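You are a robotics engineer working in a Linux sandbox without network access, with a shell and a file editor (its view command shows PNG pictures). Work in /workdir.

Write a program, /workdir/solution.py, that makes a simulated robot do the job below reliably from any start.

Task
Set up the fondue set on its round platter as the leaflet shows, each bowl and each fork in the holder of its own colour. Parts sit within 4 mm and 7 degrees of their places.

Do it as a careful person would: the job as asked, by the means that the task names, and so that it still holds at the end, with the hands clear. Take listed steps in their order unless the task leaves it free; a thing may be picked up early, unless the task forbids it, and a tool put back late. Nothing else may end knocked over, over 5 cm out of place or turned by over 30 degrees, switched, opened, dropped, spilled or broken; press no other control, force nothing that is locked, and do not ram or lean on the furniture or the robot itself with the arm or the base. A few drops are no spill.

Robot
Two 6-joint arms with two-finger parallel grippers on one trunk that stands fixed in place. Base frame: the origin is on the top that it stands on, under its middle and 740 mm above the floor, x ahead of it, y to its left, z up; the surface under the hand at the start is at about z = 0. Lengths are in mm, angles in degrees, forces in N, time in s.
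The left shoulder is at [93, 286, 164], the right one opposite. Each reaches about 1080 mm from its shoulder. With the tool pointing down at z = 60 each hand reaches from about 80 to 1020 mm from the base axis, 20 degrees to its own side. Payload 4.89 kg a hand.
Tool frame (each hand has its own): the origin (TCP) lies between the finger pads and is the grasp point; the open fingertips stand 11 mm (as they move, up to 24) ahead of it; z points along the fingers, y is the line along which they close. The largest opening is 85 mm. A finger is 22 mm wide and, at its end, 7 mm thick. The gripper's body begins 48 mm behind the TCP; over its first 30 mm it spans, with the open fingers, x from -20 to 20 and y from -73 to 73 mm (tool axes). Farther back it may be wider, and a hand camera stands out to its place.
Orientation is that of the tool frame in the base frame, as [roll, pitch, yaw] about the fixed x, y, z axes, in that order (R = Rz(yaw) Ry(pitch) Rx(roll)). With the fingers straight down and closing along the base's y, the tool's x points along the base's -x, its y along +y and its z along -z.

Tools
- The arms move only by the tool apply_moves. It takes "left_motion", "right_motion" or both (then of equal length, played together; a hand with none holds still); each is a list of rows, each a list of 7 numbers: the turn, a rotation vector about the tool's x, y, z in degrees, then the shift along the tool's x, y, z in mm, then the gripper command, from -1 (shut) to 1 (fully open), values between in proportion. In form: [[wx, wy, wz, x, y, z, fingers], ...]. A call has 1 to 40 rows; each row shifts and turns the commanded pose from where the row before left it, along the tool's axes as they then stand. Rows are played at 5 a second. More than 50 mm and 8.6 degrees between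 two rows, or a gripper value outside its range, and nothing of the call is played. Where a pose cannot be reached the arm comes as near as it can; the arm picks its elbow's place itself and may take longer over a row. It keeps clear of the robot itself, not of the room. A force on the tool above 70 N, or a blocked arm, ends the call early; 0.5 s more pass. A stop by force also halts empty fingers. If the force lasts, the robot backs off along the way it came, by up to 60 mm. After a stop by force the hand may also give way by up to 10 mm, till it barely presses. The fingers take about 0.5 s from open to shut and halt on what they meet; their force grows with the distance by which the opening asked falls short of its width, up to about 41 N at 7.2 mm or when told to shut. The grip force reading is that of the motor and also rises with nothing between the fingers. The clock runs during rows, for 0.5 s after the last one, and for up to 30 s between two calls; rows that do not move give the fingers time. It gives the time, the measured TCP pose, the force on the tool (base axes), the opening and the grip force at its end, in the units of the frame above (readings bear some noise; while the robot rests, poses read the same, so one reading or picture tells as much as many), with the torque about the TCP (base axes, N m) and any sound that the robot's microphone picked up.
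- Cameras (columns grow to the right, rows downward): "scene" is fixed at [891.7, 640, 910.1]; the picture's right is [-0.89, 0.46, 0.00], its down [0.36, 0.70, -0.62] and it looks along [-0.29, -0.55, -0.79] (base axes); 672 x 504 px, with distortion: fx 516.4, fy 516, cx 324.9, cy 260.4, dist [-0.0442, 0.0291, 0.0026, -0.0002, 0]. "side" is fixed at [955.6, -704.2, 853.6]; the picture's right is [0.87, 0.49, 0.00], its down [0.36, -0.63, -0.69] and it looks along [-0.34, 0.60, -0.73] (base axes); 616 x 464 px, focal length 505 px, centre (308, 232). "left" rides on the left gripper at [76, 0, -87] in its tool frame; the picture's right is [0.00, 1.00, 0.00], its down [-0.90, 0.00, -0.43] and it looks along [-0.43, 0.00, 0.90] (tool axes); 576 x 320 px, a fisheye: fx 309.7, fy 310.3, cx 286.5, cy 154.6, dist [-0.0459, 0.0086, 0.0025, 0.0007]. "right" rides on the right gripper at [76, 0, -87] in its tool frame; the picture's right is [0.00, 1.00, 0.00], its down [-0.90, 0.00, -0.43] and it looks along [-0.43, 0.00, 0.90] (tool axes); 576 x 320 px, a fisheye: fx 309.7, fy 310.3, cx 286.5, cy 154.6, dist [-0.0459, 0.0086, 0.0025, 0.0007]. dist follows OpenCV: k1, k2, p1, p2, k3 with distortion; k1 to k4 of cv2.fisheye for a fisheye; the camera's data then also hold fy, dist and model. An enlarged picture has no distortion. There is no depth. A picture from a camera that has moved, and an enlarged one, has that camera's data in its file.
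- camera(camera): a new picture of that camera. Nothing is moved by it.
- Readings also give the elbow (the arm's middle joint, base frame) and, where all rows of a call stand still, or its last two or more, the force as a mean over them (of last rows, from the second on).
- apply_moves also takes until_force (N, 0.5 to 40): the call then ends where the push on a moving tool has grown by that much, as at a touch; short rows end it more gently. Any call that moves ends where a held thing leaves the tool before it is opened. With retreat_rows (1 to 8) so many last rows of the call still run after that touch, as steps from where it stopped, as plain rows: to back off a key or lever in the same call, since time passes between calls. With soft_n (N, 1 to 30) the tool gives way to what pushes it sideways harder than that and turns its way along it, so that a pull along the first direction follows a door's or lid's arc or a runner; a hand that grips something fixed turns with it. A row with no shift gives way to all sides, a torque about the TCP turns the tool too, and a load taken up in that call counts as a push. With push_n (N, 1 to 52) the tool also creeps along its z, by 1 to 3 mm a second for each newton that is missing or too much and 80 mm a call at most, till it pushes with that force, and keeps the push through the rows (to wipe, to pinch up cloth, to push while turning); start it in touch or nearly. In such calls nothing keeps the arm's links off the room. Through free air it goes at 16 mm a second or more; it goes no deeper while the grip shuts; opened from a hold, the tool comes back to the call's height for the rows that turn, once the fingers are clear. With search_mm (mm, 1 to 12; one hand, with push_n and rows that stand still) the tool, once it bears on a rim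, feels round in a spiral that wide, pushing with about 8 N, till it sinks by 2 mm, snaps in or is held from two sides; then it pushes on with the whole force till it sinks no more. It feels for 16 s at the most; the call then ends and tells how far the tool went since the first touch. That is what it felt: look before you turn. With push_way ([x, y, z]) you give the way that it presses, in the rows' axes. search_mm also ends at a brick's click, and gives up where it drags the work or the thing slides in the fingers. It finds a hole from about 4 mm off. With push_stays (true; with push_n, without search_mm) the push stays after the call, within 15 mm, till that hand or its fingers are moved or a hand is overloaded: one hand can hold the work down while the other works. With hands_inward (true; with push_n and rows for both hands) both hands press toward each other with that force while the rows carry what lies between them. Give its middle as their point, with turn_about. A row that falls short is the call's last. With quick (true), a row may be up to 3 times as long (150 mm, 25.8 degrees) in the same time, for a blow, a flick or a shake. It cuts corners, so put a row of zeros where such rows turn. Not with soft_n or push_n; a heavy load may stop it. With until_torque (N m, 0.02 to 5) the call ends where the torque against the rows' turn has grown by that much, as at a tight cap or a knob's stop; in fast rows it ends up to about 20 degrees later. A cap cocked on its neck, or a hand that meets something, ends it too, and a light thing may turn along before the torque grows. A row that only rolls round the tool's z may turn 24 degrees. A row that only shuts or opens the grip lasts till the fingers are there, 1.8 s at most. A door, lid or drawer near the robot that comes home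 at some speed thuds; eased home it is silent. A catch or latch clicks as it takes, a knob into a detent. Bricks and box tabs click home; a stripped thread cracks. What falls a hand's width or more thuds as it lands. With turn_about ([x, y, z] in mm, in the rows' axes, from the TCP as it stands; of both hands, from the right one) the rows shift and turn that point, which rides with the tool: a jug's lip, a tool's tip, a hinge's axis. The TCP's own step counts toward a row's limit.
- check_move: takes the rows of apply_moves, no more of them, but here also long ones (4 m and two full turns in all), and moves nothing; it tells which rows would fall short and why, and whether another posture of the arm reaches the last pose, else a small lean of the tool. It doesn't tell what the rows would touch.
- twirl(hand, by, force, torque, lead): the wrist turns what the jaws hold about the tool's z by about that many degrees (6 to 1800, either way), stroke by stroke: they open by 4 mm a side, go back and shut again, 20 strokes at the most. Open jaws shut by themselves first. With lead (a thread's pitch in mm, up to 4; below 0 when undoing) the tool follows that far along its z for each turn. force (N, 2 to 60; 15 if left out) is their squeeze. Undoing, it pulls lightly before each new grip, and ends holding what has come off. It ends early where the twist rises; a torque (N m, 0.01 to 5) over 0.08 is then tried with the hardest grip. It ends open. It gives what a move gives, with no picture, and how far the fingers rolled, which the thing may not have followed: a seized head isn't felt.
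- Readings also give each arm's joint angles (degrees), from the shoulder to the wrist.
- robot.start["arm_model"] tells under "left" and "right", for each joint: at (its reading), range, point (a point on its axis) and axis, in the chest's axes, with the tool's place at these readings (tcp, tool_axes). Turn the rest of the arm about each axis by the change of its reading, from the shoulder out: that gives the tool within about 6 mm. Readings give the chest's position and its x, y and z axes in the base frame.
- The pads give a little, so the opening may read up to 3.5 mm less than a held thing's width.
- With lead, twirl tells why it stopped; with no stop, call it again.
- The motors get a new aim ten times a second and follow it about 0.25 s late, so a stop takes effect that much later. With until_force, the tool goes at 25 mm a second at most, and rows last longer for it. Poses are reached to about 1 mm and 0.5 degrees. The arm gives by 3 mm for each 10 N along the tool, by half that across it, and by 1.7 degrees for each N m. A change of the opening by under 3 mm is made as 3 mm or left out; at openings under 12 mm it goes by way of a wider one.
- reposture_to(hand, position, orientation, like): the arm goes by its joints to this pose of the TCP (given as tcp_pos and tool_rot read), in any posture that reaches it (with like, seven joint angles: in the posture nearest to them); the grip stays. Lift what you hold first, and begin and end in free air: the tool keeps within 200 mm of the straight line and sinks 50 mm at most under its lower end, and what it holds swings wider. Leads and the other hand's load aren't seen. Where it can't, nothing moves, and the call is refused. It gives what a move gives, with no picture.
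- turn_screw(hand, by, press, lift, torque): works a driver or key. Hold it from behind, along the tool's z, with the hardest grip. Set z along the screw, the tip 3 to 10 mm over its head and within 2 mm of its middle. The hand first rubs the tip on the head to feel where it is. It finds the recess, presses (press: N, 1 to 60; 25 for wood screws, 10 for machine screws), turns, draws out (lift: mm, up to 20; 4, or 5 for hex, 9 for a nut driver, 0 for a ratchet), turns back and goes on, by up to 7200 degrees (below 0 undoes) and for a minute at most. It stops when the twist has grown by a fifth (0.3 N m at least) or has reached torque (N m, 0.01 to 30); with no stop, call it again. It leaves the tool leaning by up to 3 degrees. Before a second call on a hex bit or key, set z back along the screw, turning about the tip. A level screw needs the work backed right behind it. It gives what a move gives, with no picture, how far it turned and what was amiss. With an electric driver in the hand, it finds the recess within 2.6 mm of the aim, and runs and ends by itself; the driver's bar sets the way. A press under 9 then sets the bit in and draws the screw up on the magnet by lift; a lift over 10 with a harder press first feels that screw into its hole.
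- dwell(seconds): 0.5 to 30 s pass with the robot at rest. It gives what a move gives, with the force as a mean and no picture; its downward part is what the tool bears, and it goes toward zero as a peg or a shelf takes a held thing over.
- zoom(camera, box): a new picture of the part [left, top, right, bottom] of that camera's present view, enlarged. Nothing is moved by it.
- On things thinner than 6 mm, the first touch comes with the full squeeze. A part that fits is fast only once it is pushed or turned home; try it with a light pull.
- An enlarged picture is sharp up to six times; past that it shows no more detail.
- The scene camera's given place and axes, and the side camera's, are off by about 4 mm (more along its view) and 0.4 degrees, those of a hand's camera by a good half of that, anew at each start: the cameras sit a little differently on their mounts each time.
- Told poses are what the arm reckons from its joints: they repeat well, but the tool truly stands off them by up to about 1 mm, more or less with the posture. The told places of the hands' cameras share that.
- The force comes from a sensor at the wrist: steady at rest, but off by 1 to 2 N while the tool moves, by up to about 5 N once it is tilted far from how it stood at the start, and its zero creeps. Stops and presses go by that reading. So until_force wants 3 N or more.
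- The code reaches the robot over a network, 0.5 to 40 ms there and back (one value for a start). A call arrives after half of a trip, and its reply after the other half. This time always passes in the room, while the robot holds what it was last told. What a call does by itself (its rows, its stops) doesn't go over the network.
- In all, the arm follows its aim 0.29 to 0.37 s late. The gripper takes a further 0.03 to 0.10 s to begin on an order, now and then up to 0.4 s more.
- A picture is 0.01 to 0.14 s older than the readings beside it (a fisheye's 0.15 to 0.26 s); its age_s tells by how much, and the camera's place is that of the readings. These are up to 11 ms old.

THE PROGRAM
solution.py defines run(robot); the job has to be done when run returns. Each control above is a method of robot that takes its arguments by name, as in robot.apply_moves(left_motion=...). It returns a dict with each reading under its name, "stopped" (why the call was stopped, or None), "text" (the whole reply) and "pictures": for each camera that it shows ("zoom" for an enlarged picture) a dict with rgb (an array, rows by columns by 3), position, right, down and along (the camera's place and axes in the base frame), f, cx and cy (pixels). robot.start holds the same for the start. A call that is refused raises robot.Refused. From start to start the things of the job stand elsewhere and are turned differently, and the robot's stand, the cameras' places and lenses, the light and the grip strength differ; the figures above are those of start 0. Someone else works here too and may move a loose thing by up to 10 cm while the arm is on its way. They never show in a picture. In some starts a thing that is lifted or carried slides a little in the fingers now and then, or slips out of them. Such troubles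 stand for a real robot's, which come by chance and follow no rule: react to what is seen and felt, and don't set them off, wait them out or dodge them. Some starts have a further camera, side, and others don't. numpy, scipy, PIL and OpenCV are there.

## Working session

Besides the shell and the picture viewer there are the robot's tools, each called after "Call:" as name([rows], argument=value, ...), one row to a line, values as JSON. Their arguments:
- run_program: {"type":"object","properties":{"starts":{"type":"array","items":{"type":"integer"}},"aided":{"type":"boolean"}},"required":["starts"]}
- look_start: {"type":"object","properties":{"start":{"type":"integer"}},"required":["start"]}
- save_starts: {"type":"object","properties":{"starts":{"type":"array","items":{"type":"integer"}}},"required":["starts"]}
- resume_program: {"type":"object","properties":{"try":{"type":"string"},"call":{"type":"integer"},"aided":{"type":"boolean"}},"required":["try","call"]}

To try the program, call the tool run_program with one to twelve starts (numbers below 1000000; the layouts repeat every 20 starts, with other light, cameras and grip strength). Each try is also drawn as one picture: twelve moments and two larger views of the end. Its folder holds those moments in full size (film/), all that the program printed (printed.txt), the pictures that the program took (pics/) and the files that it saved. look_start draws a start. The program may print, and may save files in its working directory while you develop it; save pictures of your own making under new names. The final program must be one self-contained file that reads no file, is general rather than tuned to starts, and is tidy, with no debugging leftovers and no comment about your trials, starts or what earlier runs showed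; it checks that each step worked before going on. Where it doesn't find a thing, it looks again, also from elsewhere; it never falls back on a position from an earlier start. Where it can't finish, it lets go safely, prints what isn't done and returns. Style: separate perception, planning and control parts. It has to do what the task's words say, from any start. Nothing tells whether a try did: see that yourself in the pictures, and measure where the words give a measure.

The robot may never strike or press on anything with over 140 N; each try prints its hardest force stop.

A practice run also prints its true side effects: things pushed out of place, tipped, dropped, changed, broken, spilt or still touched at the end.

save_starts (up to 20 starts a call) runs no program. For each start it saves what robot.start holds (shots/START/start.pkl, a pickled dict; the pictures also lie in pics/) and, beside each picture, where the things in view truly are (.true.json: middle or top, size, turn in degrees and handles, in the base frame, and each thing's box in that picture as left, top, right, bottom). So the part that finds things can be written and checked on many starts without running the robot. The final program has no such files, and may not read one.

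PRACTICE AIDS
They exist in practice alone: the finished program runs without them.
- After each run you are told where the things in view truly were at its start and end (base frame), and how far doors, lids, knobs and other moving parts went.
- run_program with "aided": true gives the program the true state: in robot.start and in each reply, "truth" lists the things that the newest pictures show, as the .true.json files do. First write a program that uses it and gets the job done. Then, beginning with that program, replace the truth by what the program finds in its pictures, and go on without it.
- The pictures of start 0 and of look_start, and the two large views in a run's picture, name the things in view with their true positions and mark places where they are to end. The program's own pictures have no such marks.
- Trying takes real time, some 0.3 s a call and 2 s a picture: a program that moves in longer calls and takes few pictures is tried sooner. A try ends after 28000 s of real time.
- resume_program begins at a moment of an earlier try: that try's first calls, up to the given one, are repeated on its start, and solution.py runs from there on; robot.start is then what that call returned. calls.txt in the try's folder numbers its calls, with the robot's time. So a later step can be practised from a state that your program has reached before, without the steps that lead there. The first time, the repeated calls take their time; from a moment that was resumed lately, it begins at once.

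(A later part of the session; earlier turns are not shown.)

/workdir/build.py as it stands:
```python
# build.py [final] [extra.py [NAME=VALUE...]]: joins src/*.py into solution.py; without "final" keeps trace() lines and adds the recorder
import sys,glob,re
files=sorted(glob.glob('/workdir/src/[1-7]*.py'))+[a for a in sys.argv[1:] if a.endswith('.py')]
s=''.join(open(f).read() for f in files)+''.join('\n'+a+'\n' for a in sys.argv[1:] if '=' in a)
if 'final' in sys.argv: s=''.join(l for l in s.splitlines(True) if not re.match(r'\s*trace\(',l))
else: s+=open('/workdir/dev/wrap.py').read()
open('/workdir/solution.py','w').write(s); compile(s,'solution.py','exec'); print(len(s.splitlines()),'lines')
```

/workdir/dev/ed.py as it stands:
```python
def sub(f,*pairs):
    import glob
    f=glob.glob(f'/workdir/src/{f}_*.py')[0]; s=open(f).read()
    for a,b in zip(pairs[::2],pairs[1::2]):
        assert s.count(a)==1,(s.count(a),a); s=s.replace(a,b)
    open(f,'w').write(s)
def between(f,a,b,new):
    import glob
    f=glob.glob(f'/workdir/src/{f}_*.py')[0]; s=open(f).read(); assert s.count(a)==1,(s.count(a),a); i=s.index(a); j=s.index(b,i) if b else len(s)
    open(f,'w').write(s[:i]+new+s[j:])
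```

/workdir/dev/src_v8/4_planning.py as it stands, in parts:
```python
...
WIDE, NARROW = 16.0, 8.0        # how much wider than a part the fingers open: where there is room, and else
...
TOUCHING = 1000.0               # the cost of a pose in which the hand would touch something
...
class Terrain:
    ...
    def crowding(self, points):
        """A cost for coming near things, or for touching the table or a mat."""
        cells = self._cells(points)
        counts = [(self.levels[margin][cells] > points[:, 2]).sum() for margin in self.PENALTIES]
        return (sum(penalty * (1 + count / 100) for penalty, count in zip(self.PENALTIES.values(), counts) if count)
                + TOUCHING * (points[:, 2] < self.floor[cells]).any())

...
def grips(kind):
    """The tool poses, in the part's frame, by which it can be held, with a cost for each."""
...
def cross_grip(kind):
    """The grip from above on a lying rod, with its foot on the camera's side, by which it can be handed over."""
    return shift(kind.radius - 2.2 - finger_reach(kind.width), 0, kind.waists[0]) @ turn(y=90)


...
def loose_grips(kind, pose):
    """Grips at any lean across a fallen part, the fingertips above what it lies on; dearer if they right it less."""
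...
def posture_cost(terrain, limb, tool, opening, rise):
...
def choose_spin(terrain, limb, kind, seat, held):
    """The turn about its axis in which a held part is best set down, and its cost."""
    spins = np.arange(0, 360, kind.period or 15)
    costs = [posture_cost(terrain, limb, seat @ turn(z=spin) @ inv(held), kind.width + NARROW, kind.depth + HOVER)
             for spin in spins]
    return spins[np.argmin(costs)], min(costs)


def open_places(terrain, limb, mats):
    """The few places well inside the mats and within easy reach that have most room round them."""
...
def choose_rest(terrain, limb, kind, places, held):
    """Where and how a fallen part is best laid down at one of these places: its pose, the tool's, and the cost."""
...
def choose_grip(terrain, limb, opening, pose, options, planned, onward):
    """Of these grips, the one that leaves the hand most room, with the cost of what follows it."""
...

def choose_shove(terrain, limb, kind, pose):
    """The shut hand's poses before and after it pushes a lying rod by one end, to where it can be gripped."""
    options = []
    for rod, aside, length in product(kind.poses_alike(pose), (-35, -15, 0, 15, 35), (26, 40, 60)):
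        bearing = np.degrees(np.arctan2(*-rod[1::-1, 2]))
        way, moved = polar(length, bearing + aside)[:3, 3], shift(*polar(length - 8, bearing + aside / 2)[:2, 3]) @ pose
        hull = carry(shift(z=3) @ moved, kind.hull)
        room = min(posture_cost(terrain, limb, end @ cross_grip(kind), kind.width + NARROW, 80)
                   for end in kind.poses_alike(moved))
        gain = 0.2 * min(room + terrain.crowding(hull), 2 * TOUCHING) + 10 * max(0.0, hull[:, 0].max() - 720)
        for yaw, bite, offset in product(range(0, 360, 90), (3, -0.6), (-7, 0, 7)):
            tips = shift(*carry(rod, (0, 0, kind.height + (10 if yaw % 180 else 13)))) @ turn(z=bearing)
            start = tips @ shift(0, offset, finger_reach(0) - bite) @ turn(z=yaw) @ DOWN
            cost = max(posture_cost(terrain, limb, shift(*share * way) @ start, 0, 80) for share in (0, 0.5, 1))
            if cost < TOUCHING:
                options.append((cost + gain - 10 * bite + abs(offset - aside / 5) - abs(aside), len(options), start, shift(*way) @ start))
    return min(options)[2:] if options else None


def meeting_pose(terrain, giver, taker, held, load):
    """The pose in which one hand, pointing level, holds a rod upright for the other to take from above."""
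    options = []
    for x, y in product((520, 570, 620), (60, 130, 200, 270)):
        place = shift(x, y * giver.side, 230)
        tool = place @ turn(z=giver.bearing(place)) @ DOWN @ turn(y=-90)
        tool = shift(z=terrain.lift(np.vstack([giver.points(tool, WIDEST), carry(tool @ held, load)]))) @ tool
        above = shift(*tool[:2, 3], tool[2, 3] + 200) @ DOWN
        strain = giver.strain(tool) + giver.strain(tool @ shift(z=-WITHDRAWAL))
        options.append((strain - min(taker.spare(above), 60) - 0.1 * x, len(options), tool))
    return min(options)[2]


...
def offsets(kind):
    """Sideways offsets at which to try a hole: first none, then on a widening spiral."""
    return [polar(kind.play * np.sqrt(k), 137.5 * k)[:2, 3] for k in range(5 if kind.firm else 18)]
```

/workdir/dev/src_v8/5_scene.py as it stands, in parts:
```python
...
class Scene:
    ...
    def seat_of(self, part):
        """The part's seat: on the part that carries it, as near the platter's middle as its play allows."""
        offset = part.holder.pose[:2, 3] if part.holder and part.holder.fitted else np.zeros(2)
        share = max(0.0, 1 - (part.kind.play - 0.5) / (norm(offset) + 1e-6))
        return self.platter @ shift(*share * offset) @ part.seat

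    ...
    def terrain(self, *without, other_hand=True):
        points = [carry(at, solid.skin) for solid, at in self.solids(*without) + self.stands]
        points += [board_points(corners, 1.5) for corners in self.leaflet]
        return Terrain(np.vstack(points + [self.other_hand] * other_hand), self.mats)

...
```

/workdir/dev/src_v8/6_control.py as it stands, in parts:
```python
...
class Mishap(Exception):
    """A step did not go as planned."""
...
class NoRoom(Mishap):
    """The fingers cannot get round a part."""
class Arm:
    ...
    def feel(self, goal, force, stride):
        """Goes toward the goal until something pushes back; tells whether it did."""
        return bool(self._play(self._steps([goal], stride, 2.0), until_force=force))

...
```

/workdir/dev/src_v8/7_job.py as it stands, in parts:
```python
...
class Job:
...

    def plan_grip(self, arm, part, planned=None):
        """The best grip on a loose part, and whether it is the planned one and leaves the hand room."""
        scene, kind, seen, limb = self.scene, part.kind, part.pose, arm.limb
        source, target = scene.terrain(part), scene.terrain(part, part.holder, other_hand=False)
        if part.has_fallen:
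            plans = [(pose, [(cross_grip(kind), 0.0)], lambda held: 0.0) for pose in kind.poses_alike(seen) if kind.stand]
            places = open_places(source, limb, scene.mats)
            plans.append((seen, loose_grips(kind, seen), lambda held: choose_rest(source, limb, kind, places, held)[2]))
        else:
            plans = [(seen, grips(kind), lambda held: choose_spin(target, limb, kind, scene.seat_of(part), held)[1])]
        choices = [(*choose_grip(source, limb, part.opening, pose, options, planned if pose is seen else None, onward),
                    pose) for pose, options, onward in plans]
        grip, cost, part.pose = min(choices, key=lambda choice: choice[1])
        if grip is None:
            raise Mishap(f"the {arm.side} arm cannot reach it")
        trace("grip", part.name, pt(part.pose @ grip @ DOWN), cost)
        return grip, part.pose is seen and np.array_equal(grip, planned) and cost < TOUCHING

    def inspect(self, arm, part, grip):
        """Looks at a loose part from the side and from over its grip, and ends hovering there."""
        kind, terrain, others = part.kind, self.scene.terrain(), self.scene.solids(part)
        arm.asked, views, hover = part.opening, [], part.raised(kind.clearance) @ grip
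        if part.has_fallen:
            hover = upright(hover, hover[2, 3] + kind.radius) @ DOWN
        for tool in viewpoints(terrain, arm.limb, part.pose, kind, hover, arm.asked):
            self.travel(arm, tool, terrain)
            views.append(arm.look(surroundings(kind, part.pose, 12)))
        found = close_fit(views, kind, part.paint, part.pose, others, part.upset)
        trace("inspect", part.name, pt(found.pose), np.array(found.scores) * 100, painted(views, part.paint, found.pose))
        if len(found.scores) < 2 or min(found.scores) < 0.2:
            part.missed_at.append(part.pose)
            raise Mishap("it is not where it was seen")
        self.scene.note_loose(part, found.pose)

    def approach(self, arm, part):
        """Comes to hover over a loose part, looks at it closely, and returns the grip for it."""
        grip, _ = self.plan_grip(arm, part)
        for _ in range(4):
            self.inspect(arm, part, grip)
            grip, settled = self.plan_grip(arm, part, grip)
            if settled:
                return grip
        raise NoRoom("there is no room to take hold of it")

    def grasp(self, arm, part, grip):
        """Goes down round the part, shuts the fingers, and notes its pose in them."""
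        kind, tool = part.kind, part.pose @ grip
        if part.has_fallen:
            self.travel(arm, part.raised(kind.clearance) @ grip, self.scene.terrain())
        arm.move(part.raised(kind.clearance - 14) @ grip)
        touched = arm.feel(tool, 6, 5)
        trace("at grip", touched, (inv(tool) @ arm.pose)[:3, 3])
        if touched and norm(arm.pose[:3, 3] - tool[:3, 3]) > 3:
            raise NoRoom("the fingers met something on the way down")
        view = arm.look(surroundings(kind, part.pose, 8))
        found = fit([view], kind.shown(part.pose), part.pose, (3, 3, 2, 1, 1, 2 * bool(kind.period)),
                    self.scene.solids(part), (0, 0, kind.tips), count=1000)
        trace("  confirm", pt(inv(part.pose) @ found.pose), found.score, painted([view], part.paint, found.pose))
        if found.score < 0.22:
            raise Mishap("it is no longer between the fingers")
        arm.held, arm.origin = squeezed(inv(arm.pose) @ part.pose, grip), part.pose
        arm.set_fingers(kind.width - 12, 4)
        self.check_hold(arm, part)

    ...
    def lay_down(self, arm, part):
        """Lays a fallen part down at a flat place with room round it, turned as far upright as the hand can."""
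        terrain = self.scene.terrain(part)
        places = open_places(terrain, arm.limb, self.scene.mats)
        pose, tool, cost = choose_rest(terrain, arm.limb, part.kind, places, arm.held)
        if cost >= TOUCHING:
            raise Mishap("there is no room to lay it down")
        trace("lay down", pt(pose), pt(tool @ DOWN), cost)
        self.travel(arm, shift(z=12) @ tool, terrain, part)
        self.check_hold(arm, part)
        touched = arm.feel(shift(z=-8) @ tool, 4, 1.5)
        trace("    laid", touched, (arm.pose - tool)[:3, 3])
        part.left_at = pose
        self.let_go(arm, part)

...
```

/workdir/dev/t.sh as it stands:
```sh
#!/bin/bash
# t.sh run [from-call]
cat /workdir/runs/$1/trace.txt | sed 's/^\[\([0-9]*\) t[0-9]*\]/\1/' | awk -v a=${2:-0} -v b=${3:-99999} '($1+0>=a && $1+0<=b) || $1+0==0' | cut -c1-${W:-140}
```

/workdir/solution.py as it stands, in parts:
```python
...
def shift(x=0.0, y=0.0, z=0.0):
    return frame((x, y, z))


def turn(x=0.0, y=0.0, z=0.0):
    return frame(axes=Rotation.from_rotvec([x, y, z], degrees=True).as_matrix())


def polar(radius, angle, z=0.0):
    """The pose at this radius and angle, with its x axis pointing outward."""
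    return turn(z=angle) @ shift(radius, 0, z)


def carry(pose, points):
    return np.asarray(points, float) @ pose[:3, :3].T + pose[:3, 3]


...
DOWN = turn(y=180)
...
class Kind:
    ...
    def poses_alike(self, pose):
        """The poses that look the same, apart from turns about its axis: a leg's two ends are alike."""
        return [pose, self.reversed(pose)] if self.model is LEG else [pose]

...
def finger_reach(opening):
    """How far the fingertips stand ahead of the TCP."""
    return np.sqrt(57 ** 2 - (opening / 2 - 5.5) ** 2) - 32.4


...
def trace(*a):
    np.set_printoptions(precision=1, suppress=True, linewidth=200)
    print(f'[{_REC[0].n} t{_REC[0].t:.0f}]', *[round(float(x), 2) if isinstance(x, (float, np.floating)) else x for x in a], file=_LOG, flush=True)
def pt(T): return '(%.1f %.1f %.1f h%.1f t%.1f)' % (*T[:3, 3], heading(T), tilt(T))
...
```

```bash
cd /workdir && python3 - <<'E'
exec(open('dev/ed.py').read())
between(7,'    def plan_grip(','    def inspect(','''    def plan_grip(self, arm, part, planned=None):
        """The best grip on a loose part, and whether it leaves the hand room; the planned one is preferred."""
        scene, kind, seen, limb = self.scene, part.kind, part.pose, arm.limb
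        source, target = scene.terrain(part), scene.terrain(part, part.holder, other_hand=False)
        if part.has_fallen:
            places, ends = open_places(source, limb, scene.mats), kind.poses_alike(seen) if kind.stand else []
            plans = [(pose, [(cross_grip(kind), 0.0)], lambda held: 0.0) for pose in ends]
            plans.append((seen, loose_grips(kind, seen), lambda held: choose_rest(source, limb, kind, places, held)[2]))
        else:
            plans = [(seen, grips(kind), lambda held: choose_spin(target, limb, kind, scene.seat_of(part), held)[1])]
        choices = [(*choose_grip(source, limb, part.opening, pose, options, planned if pose is seen else None, onward),
                    pose) for pose, options, onward in plans]
        grip, cost, part.pose = min(choices, key=lambda choice: choice[1])
        if grip is None:
            raise Mishap(f"the {arm.side} arm cannot reach it")
        trace("grip", part.name, pt(part.pose @ grip @ DOWN), cost)
        return grip, cost < TOUCHING

''')
between(7,'    def approach(','    def grasp(','''    def approach(self, arm, part):
        """Comes to hover over a loose part, looks at it closely, and returns the grip for it.

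        Where the look leads to another grip, it looks again from over that one; at a fallen part, only once more.
        """
        grip, _ = self.plan_grip(arm, part)
        for looks in range(1, 5):
            self.inspect(arm, part, grip)
            planned, seen = grip, part.pose
            grip, has_room = self.plan_grip(arm, part, planned)
            if has_room and (part.pose is seen and np.array_equal(grip, planned) or part.has_fallen and looks > 1):
                return grip
        raise NoRoom("there is no room to take hold of it")

''')
sub(7,'''        touched = arm.feel(shift(z=-8) @ tool, 4, 1.5)
        trace("    laid", touched, (arm.pose - tool)[:3, 3])
''','''        arm.feel(shift(z=-8) @ tool, 4, 1.5)
        trace("    laid", (arm.pose - tool)[:3, 3])
''')
between(4,'def choose_shove(','def meeting_pose(','''def choose_shove(terrain, limb, kind, pose):
    """The shut hand's poses before and after it pushes a lying rod by one end, to where it can be gripped."""
    options = []
    for rod, aside, length in product(kind.poses_alike(pose), (-35, -15, 0, 15, 35), (26, 40, 60)):
        bearing = np.degrees(np.arctan2(*-rod[1::-1, 2]))
        way = polar(length, bearing + aside)[:3, 3]
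        moved = shift(*polar(length - 8, bearing + aside / 2)[:2, 3]) @ pose
        hull = carry(shift(z=3) @ moved, kind.hull)
        room = min(posture_cost(terrain, limb, end @ cross_grip(kind), kind.width + NARROW, 80)
                   for end in kind.poses_alike(moved))
        outcome = 0.2 * min(room + terrain.crowding(hull), 2 * TOUCHING) + 10 * max(0.0, hull[:, 0].max() - 720)
        for yaw, bite, offset in product(range(0, 360, 90), (3, -0.6), (-7, 0, 7)):
            tips = shift(*carry(rod, (0, 0, kind.height + (10 if yaw % 180 else 13)))) @ turn(z=bearing)
            start = tips @ shift(0, offset, finger_reach(0) - bite) @ turn(z=yaw) @ DOWN
            cost = max(posture_cost(terrain, limb, shift(*share * way) @ start, 0, 80) for share in (0, 0.5, 1))
            if cost < TOUCHING:
                cost += outcome - 10 * bite + abs(offset - aside / 5) - abs(aside)
                options.append((cost, len(options), start, shift(*way) @ start))
    return min(options)[2:] if options else None


''')
sub(4,'''for k in range(5 if kind.firm else 18)]


''','''for k in range(5 if kind.firm else 18)]

''')
E
tail -c 200 src/4_planning.py | cat -A | tail -5; head -3 src/5_scene.py; tail -c 100 src/6_control.py | cat -A | tail -4; head -3 src/7_job.py | cat -A
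python3 build.py final && awk 'length>120{print FILENAME": "FNR": "length}' solution.py; python3 -m pyflakes solution.py 2>&1 | head; grep -n -B2 "^# =====" solution.py | grep -v "====" | head -40
```

```text
s(kind):$
    """Sideways offsets at which to try a hole: first none, then on a widening spiral."""$
    return [polar(kind.play * np.sqrt(k), 137.5 * k)[:2, 3] for k in range(5 if kind.firm else 18)]$
$

# =============================================================================
# The scene: what is known of the parts and where they belong
"pictures"]["zoom"]$
        return View(picture, self.pose, self.mount, self.opening, self.white)$
$
$
$
# =============================================================================$
# The job$
2039 lines
python3.13: No module named pyflakes
18-
19-
21-# Geometry
--
96-
97-
99-# Shapes: the parts of the set and the robot's hand
--
387-
388-
390-# Perception: pictures, and fitting the shapes to them
--
954-    solution = least_squares(errors, np.zeros(9), loss="soft_l1", f_scale=0.3)
955-    return unpack(solution.x) if np.percentile(np.abs(solution.fun), 90) < 0.8 else None
957-# Planning: room for the arm, grips and ways
--
1301-
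1302-
1304-# The scene: what is known of the parts and where they belong
--
1438-        return True
1439-
1441-# Control: moving a hand, feeling with it, taking pictures
--
1554-
1555-
1557-# The job
```

```bash
cd /workdir && python3 - <<'E'
s=open('build.py').read()
s=s.replace("s=''.join(open(f).read() for f in files)+","s='\\n\\n\\n'.join(open(f).read().strip('\\n') for f in files)+'\\n'+")
open('build.py','w').write(s)
E
cat > dev/lint.py <<'E'
import ast,re
src=open('/workdir/solution.py').read(); t=ast.parse(src)
for f in ast.walk(t):
    if isinstance(f,ast.FunctionDef):
        st={n.id for n in ast.walk(f) if isinstance(n,ast.Name) and isinstance(n.ctx,ast.Store)}|{a.arg for a in f.args.args}
        ld={n.id for n in ast.walk(f) if isinstance(n,ast.Name) and isinstance(n.ctx,ast.Load)}
        u=st-ld-{'_','self'}
        if u: print('unused in',f.name,u)
names=[n.name for n in ast.walk(t) if isinstance(n,(ast.FunctionDef,ast.ClassDef))]
for n in t.body:
    if isinstance(n,ast.Assign): names+=[x.id for g in n.targets for x in ast.walk(g) if isinstance(x,ast.Name)]
    if isinstance(n,(ast.Import,ast.ImportFrom)): names+=[a.asname or a.name for a in n.names]
for n in set(names):
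    if len(re.findall(r'\b'+n+r'\b',src))<2 and not n.startswith('__'): print('once',n)
for i,l in enumerate(src.splitlines(),1):
    if len(l)>120: print('long',i,len(l))
print('trace' in src)
E
python3 build.py final && python3 dev/lint.py
```

```text
2041 lines
False
```

```bash
cd /workdir && python3 build.py && rm -rf dev/src_v8 && cp -r src dev/src_v8 && df -h /workdir | tail -1
```

```text
2096 lines
/dev/vda        252G   12G   70G  15% /
```

Call:
run_program(starts=[302,304,306,308,310,312])

```text
start 302: the program ran to its end; ended at 2650 s after 1251 calls; force stops 0; side effects: fo fork red on the floor; picture: runs/043_start302/film.png
truly, at the start (base frame, mm): fondue platter middle [530.0, 5.0, 41.0], turned 90.0 degrees; burner cup middle [426.0, -217.0, 29.0], turned 91.0 degrees; fuel gel tin middle [513.0, -212.0, 23.0], turned 91.0 degrees; burner crown middle [695.0, -376.0, 20.0], turned -96.0 degrees; trivet leg middle [680.0, 292.0, 59.0], turned 90.0 degrees; trivet leg middle [680.0, 338.0, 59.0], turned 90.0 degrees; trivet leg middle [680.0, 384.0, 59.0], turned 90.0 degrees; trivet ring middle [637.0, -259.0, 17.0], turned 91.0 degrees; fondue pan middle [482.0, -373.0, 48.0], turned 136.0 degrees; splash guard middle [465.0, 355.0, 25.0], turned 90.0 degrees; sauce bowl middle [507.0, 214.0, 30.0], turned 90.0 degrees; fondue fork middle [629.0, 442.0, 119.0], turned 90.0 degrees; sauce bowl middle [593.0, 370.0, 30.0], turned -157.0 degrees; fondue fork middle [553.0, 442.0, 119.0], turned 90.0 degrees; sauce bowl middle [680.0, 214.0, 30.0], turned 90.0 degrees; fondue fork middle [705.0, 442.0, 119.0], turned 90.0 degrees
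truly, at the end (base frame, mm): fondue platter middle [530.0, 5.0, 41.0], turned 90.0 degrees; burner cup middle [529.0, 5.0, 39.0], turned 50.0 degrees; fuel gel tin middle [529.0, 4.0, 37.0], turned 112.0 degrees; burner crown middle [528.0, 6.0, 58.0], turned -28.0 degrees; trivet leg middle [462.0, 5.0, 69.0], turned 105.0 degrees; trivet leg middle [564.0, -54.0, 69.0], turned -15.0 degrees; trivet leg middle [564.0, 64.0, 69.0], turned -75.0 degrees; trivet ring middle [528.0, 5.0, 109.0], turned 90.0 degrees; fondue pan middle [530.0, 5.0, 144.0], turned -90.0 degrees; splash guard middle [530.0, 5.0, 186.0], turned 58.0 degrees; sauce bowl middle [413.0, 5.0, 40.0], turned -60.0 degrees; fondue fork middle [1090.0, -472.0, -734.0], turned -79.0 degrees; sauce bowl middle [494.0, -107.0, 40.0], turned -134.0 degrees; fondue fork middle [564.0, -119.0, 130.0], turned 48.0 degrees; sauce bowl middle [625.0, -64.0, 40.0], turned 70.0 degrees; fondue fork middle [660.0, 13.0, 129.0], turned 61.0 degrees
red fork: the left hand fell short by 280 mm (stopped in row 24 (left hand): the held thing left the tool; the commanded pose is now the measured one)
red fork: it is not where it was seen
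red fork: it was not found
red fork: it is not where it was seen
red fork: it is not where it was seen
red fork: it is not where it was seen
red fork: it is not where it was seen
red fork: it is not where it was seen
red fork: it is not where it was seen
Not done: red fork
calls 1251 sim 2650.3 cpu 969

start 304: the program ran to its end; ended at 962 s after 492 calls; force stops 0; side effects: none; picture: runs/043_start304/film.png
truly, at the start (base frame, mm): fondue platter middle [530.0, 5.0, 41.0], turned 90.0 degrees; burner cup middle [423.0, -208.0, 29.0], turned 90.0 degrees; fuel gel tin middle [510.0, -205.0, 23.0], turned 90.0 degrees; burner crown middle [713.0, -415.0, 20.0], turned -41.0 degrees; trivet leg middle [680.0, 292.0, 59.0], turned 90.0 degrees; trivet leg middle [680.0, 338.0, 59.0], turned 90.0 degrees; trivet leg middle [680.0, 384.0, 59.0], turned 90.0 degrees; trivet ring middle [633.0, -255.0, 17.0], turned 90.0 degrees; fondue pan middle [475.0, -365.0, 48.0], turned 135.0 degrees; splash guard middle [439.0, 365.0, 25.0], turned -86.0 degrees; sauce bowl middle [507.0, 214.0, 30.0], turned 90.0 degrees; fondue fork middle [629.0, 442.0, 119.0], turned 90.0 degrees; sauce bowl middle [560.0, 316.0, 30.0], turned -84.0 degrees; fondue fork middle [553.0, 442.0, 119.0], turned 90.0 degrees; sauce bowl middle [680.0, 214.0, 30.0], turned 90.0 degrees; fondue fork middle [705.0, 442.0, 119.0], turned 90.0 degrees
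truly, at the end (base frame, mm): fondue platter middle [530.0, 5.0, 41.0], turned 90.0 degrees; burner cup middle [530.0, 4.0, 39.0], turned 60.0 degrees; fuel gel tin middle [531.0, 3.0, 37.0], turned 107.0 degrees; burner crown middle [530.0, 4.0, 58.0], turned 45.0 degrees; trivet leg middle [462.0, 5.0, 69.0], turned 105.0 degrees; trivet leg middle [564.0, 64.0, 69.0], turned 105.0 degrees; trivet leg middle [564.0, -54.0, 69.0], turned -45.0 degrees; trivet ring middle [528.0, 5.0, 109.0], turned 90.0 degrees; fondue pan middle [530.0, 5.0, 144.0], turned -89.0 degrees; splash guard middle [529.0, 5.0, 186.0], turned -118.0 degrees; sauce bowl middle [412.0, 5.0, 40.0], turned -60.0 degrees; fondue fork middle [423.0, -72.0, 130.0], turned 36.0 degrees; sauce bowl middle [494.0, -107.0, 40.0], turned -178.0 degrees; fondue fork middle [564.0, -119.0, 130.0], turned 48.0 degrees; sauce bowl middle [626.0, -64.0, 40.0], turned 70.0 degrees; fondue fork middle [661.0, 12.0, 129.0], turned 60.0 degrees
The fondue set is complete.
calls 492 sim 962.5 cpu 115

start 306: the program ran to its end; ended at 968 s after 492 calls; force stops 0; side effects: none; picture: runs/043_start306/film.png
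truly, at the start (base frame, mm): fondue platter middle [539.0, 5.0, 41.0], turned 90.0 degrees; burner cup middle [423.0, -208.0, 29.0], turned 90.0 degrees; fuel gel tin middle [499.0, -222.0, 23.0], turned 34.0 degrees; burner crown middle [674.0, -471.0, 14.0], turned -101.0 degrees; trivet leg middle [680.0, 292.0, 59.0], turned 90.0 degrees; trivet leg middle [680.0, 338.0, 59.0], turned 90.0 degrees; trivet leg middle [680.0, 384.0, 59.0], turned 90.0 degrees; trivet ring middle [633.0, -255.0, 17.0], turned 90.0 degrees; fondue pan middle [527.0, -433.0, 48.0], turned -5.0 degrees; splash guard middle [465.0, 355.0, 25.0], turned 90.0 degrees; sauce bowl middle [507.0, 214.0, 30.0], turned 90.0 degrees; fondue fork middle [629.0, 442.0, 119.0], turned 90.0 degrees; sauce bowl middle [615.0, 337.0, 30.0], turned -48.0 degrees; fondue fork middle [553.0, 442.0, 119.0], turned 90.0 degrees; sauce bowl middle [680.0, 214.0, 30.0], turned 90.0 degrees; fondue fork middle [705.0, 442.0, 119.0], turned 90.0 degrees
truly, at the end (base frame, mm): fondue platter middle [539.0, 5.0, 41.0], turned 90.0 degrees; burner cup middle [539.0, 4.0, 39.0], turned 139.0 degrees; fuel gel tin middle [540.0, 4.0, 37.0], turned 54.0 degrees; burner crown middle [538.0, 3.0, 58.0], turned 8.0 degrees; trivet leg middle [470.0, 5.0, 69.0], turned 106.0 degrees; trivet leg middle [573.0, -53.0, 69.0], turned -15.0 degrees; trivet leg middle [572.0, 65.0, 69.0], turned -30.0 degrees; trivet ring middle [537.0, 5.0, 109.0], turned 90.0 degrees; fondue pan middle [539.0, 5.0, 144.0], turned 89.0 degrees; splash guard middle [538.0, 5.0, 186.0], turned 60.0 degrees; sauce bowl middle [421.0, 5.0, 40.0], turned -60.0 degrees; fondue fork middle [430.0, -74.0, 129.0], turned 37.0 degrees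; sauce bowl middle [502.0, -107.0, 40.0], turned -141.0 degrees; fondue fork middle [571.0, -119.0, 129.0], turned 41.0 degrees; sauce bowl middle [634.0, -63.0, 40.0], turned 70.0 degrees; fondue fork middle [668.0, 12.0, 130.0], turned 60.0 degrees
The fondue set is complete.
calls 492 sim 967.9 cpu 112

start 308: the program ran to its end; ended at 936 s after 492 calls; force stops 0; side effects: none; picture: runs/043_start308/film.png
truly, at the start (base frame, mm): fondue platter middle [570.0, 2.0, 41.0], turned 89.0 degrees; burner cup middle [423.0, -208.0, 29.0], turned 90.0 degrees; fuel gel tin middle [510.0, -205.0, 23.0], turned 90.0 degrees; burner crown middle [718.0, -459.0, 16.0], turned 120.0 degrees; trivet leg middle [680.0, 292.0, 59.0], turned 90.0 degrees; trivet leg middle [680.0, 338.0, 59.0], turned 90.0 degrees; trivet leg middle [680.0, 384.0, 59.0], turned 90.0 degrees; trivet ring middle [633.0, -255.0, 17.0], turned 90.0 degrees; fondue pan middle [475.0, -365.0, 48.0], turned 135.0 degrees; splash guard middle [465.0, 355.0, 25.0], turned 90.0 degrees; sauce bowl middle [507.0, 214.0, 30.0], turned 90.0 degrees; fondue fork middle [629.0, 442.0, 119.0], turned 90.0 degrees; sauce bowl middle [592.0, 334.0, 30.0], turned -161.0 degrees; fondue fork middle [553.0, 442.0, 119.0], turned 90.0 degrees; sauce bowl middle [680.0, 214.0, 30.0], turned 90.0 degrees; fondue fork middle [705.0, 442.0, 119.0], turned 90.0 degrees
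truly, at the end (base frame, mm): fondue platter middle [570.0, 2.0, 41.0], turned 89.0 degrees; burner cup middle [569.0, 2.0, 39.0], turned 120.0 degrees; fuel gel tin middle [568.0, 2.0, 37.0], turned 109.0 degrees; burner crown middle [569.0, 1.0, 58.0], turned -121.0 degrees; trivet leg middle [502.0, 4.0, 69.0], turned 104.0 degrees; trivet leg middle [604.0, -57.0, 69.0], turned -16.0 degrees; trivet leg middle [606.0, 61.0, 69.0], turned -31.0 degrees; trivet ring middle [568.0, 3.0, 109.0], turned 89.0 degrees; fondue pan middle [570.0, 2.0, 144.0], turned -90.0 degrees; splash guard middle [570.0, 3.0, 186.0], turned 59.0 degrees; sauce bowl middle [453.0, 4.0, 40.0], turned 118.0 degrees; fondue fork middle [459.0, -75.0, 129.0], turned 35.0 degrees; sauce bowl middle [532.0, -110.0, 40.0], turned 106.0 degrees; fondue fork middle [600.0, -124.0, 129.0], turned 48.0 degrees; sauce bowl middle [664.0, -69.0, 40.0], turned 69.0 degrees; fondue fork middle [699.0, 6.0, 130.0], turned 59.0 degrees
The fondue set is complete.
calls 492 sim 936.0 cpu 115

start 310: the program ran to its end; ended at 1053 s after 550 calls; force stops 0; side effects: none; picture: runs/043_start310/film.png
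truly, at the start (base frame, mm): fondue platter middle [530.0, 5.0, 41.0], turned 90.0 degrees; burner cup middle [420.0, -210.0, 29.0], turned 92.0 degrees; fuel gel tin middle [507.0, -204.0, 23.0], turned 92.0 degrees; burner crown middle [722.0, -437.0, 17.0], turned -85.0 degrees; trivet leg middle [680.0, 292.0, 59.0], turned 90.0 degrees; trivet leg middle [680.0, 338.0, 59.0], turned 90.0 degrees; trivet leg middle [680.0, 384.0, 59.0], turned 90.0 degrees; trivet ring middle [631.0, -250.0, 17.0], turned 92.0 degrees; fondue pan middle [543.0, -425.0, 48.0], turned 2.0 degrees; splash guard middle [465.0, 355.0, 25.0], turned 90.0 degrees; sauce bowl middle [507.0, 214.0, 30.0], turned 90.0 degrees; fondue fork middle [629.0, 442.0, 119.0], turned 90.0 degrees; sauce bowl middle [627.0, 339.0, 30.0], turned 80.0 degrees; fondue fork middle [553.0, 442.0, 119.0], turned 90.0 degrees; sauce bowl middle [680.0, 214.0, 30.0], turned 90.0 degrees; fondue fork middle [705.0, 442.0, 119.0], turned 90.0 degrees
truly, at the end (base frame, mm): fondue platter middle [530.0, 5.0, 41.0], turned 90.0 degrees; burner cup middle [530.0, 5.0, 39.0], turned 77.0 degrees; fuel gel tin middle [530.0, 4.0, 37.0], turned 108.0 degrees; burner crown middle [529.0, 6.0, 58.0], turned -37.0 degrees; trivet leg middle [462.0, 5.0, 69.0], turned 105.0 degrees; trivet leg middle [564.0, -54.0, 69.0], turned 90.0 degrees; trivet leg middle [564.0, 64.0, 69.0], turned -75.0 degrees; trivet ring middle [528.0, 5.0, 109.0], turned 90.0 degrees; fondue pan middle [529.0, 5.0, 144.0], turned 89.0 degrees; splash guard middle [530.0, 4.0, 186.0], turned 60.0 degrees; sauce bowl middle [412.0, 5.0, 40.0], turned -60.0 degrees; fondue fork middle [421.0, -65.0, 129.0], turned -25.0 degrees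; sauce bowl middle [493.0, -107.0, 40.0], turned -12.0 degrees; fondue fork middle [562.0, -121.0, 129.0], turned 51.0 degrees; sauce bowl middle [626.0, -65.0, 40.0], turned 70.0 degrees; fondue fork middle [661.0, 10.0, 130.0], turned 60.0 degrees
red fork: it does not sit in its place
The fondue set is complete.
calls 550 sim 1052.8 cpu 151

start 312: the program ran to its end; ended at 969 s after 492 calls; force stops 0; side effects: none; picture: runs/043_start312/film.png
truly, at the start (base frame, mm): fondue platter middle [530.0, 5.0, 41.0], turned 90.0 degrees; burner cup middle [421.0, -210.0, 29.0], turned 90.0 degrees; fuel gel tin middle [508.0, -207.0, 23.0], turned 90.0 degrees; burner crown middle [706.0, -450.0, 18.0], turned 31.0 degrees; trivet leg middle [680.0, 292.0, 59.0], turned 90.0 degrees; trivet leg middle [680.0, 338.0, 59.0], turned 90.0 degrees; trivet leg middle [680.0, 384.0, 59.0], turned 90.0 degrees; trivet ring middle [654.0, -233.0, 17.0], turned 91.0 degrees; fondue pan middle [508.0, -448.0, 48.0], turned -157.0 degrees; splash guard middle [465.0, 355.0, 25.0], turned 90.0 degrees; sauce bowl middle [507.0, 214.0, 30.0], turned 90.0 degrees; fondue fork middle [629.0, 442.0, 119.0], turned 90.0 degrees; sauce bowl middle [597.0, 334.0, 30.0], turned 126.0 degrees; fondue fork middle [553.0, 442.0, 119.0], turned 90.0 degrees; sauce bowl middle [680.0, 214.0, 30.0], turned 90.0 degrees; fondue fork middle [705.0, 442.0, 119.0], turned 90.0 degrees
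truly, at the end (base frame, mm): fondue platter middle [530.0, 5.0, 41.0], turned 90.0 degrees; burner cup middle [529.0, 4.0, 39.0], turned 76.0 degrees; fuel gel tin middle [530.0, 3.0, 37.0], turned 108.0 degrees; burner crown middle [529.0, 4.0, 58.0], turned 152.0 degrees; trivet leg middle [462.0, 5.0, 69.0], turned 105.0 degrees; trivet leg middle [564.0, -54.0, 69.0], turned -15.0 degrees; trivet leg middle [564.0, 64.0, 69.0], turned -75.0 degrees; trivet ring middle [528.0, 5.0, 109.0], turned 89.0 degrees; fondue pan middle [530.0, 5.0, 144.0], turned -89.0 degrees; splash guard middle [530.0, 6.0, 186.0], turned 60.0 degrees; sauce bowl middle [412.0, 5.0, 40.0], turned -61.0 degrees; fondue fork middle [423.0, -73.0, 130.0], turned 37.0 degrees; sauce bowl middle [493.0, -107.0, 40.0], turned 34.0 degrees; fondue fork middle [565.0, -119.0, 130.0], turned 48.0 degrees; sauce bowl middle [626.0, -65.0, 40.0], turned 70.0 degrees; fondue fork middle [659.0, 11.0, 130.0], turned 60.0 degrees
The fondue set is complete.
calls 492 sim 969.1 cpu 114
```

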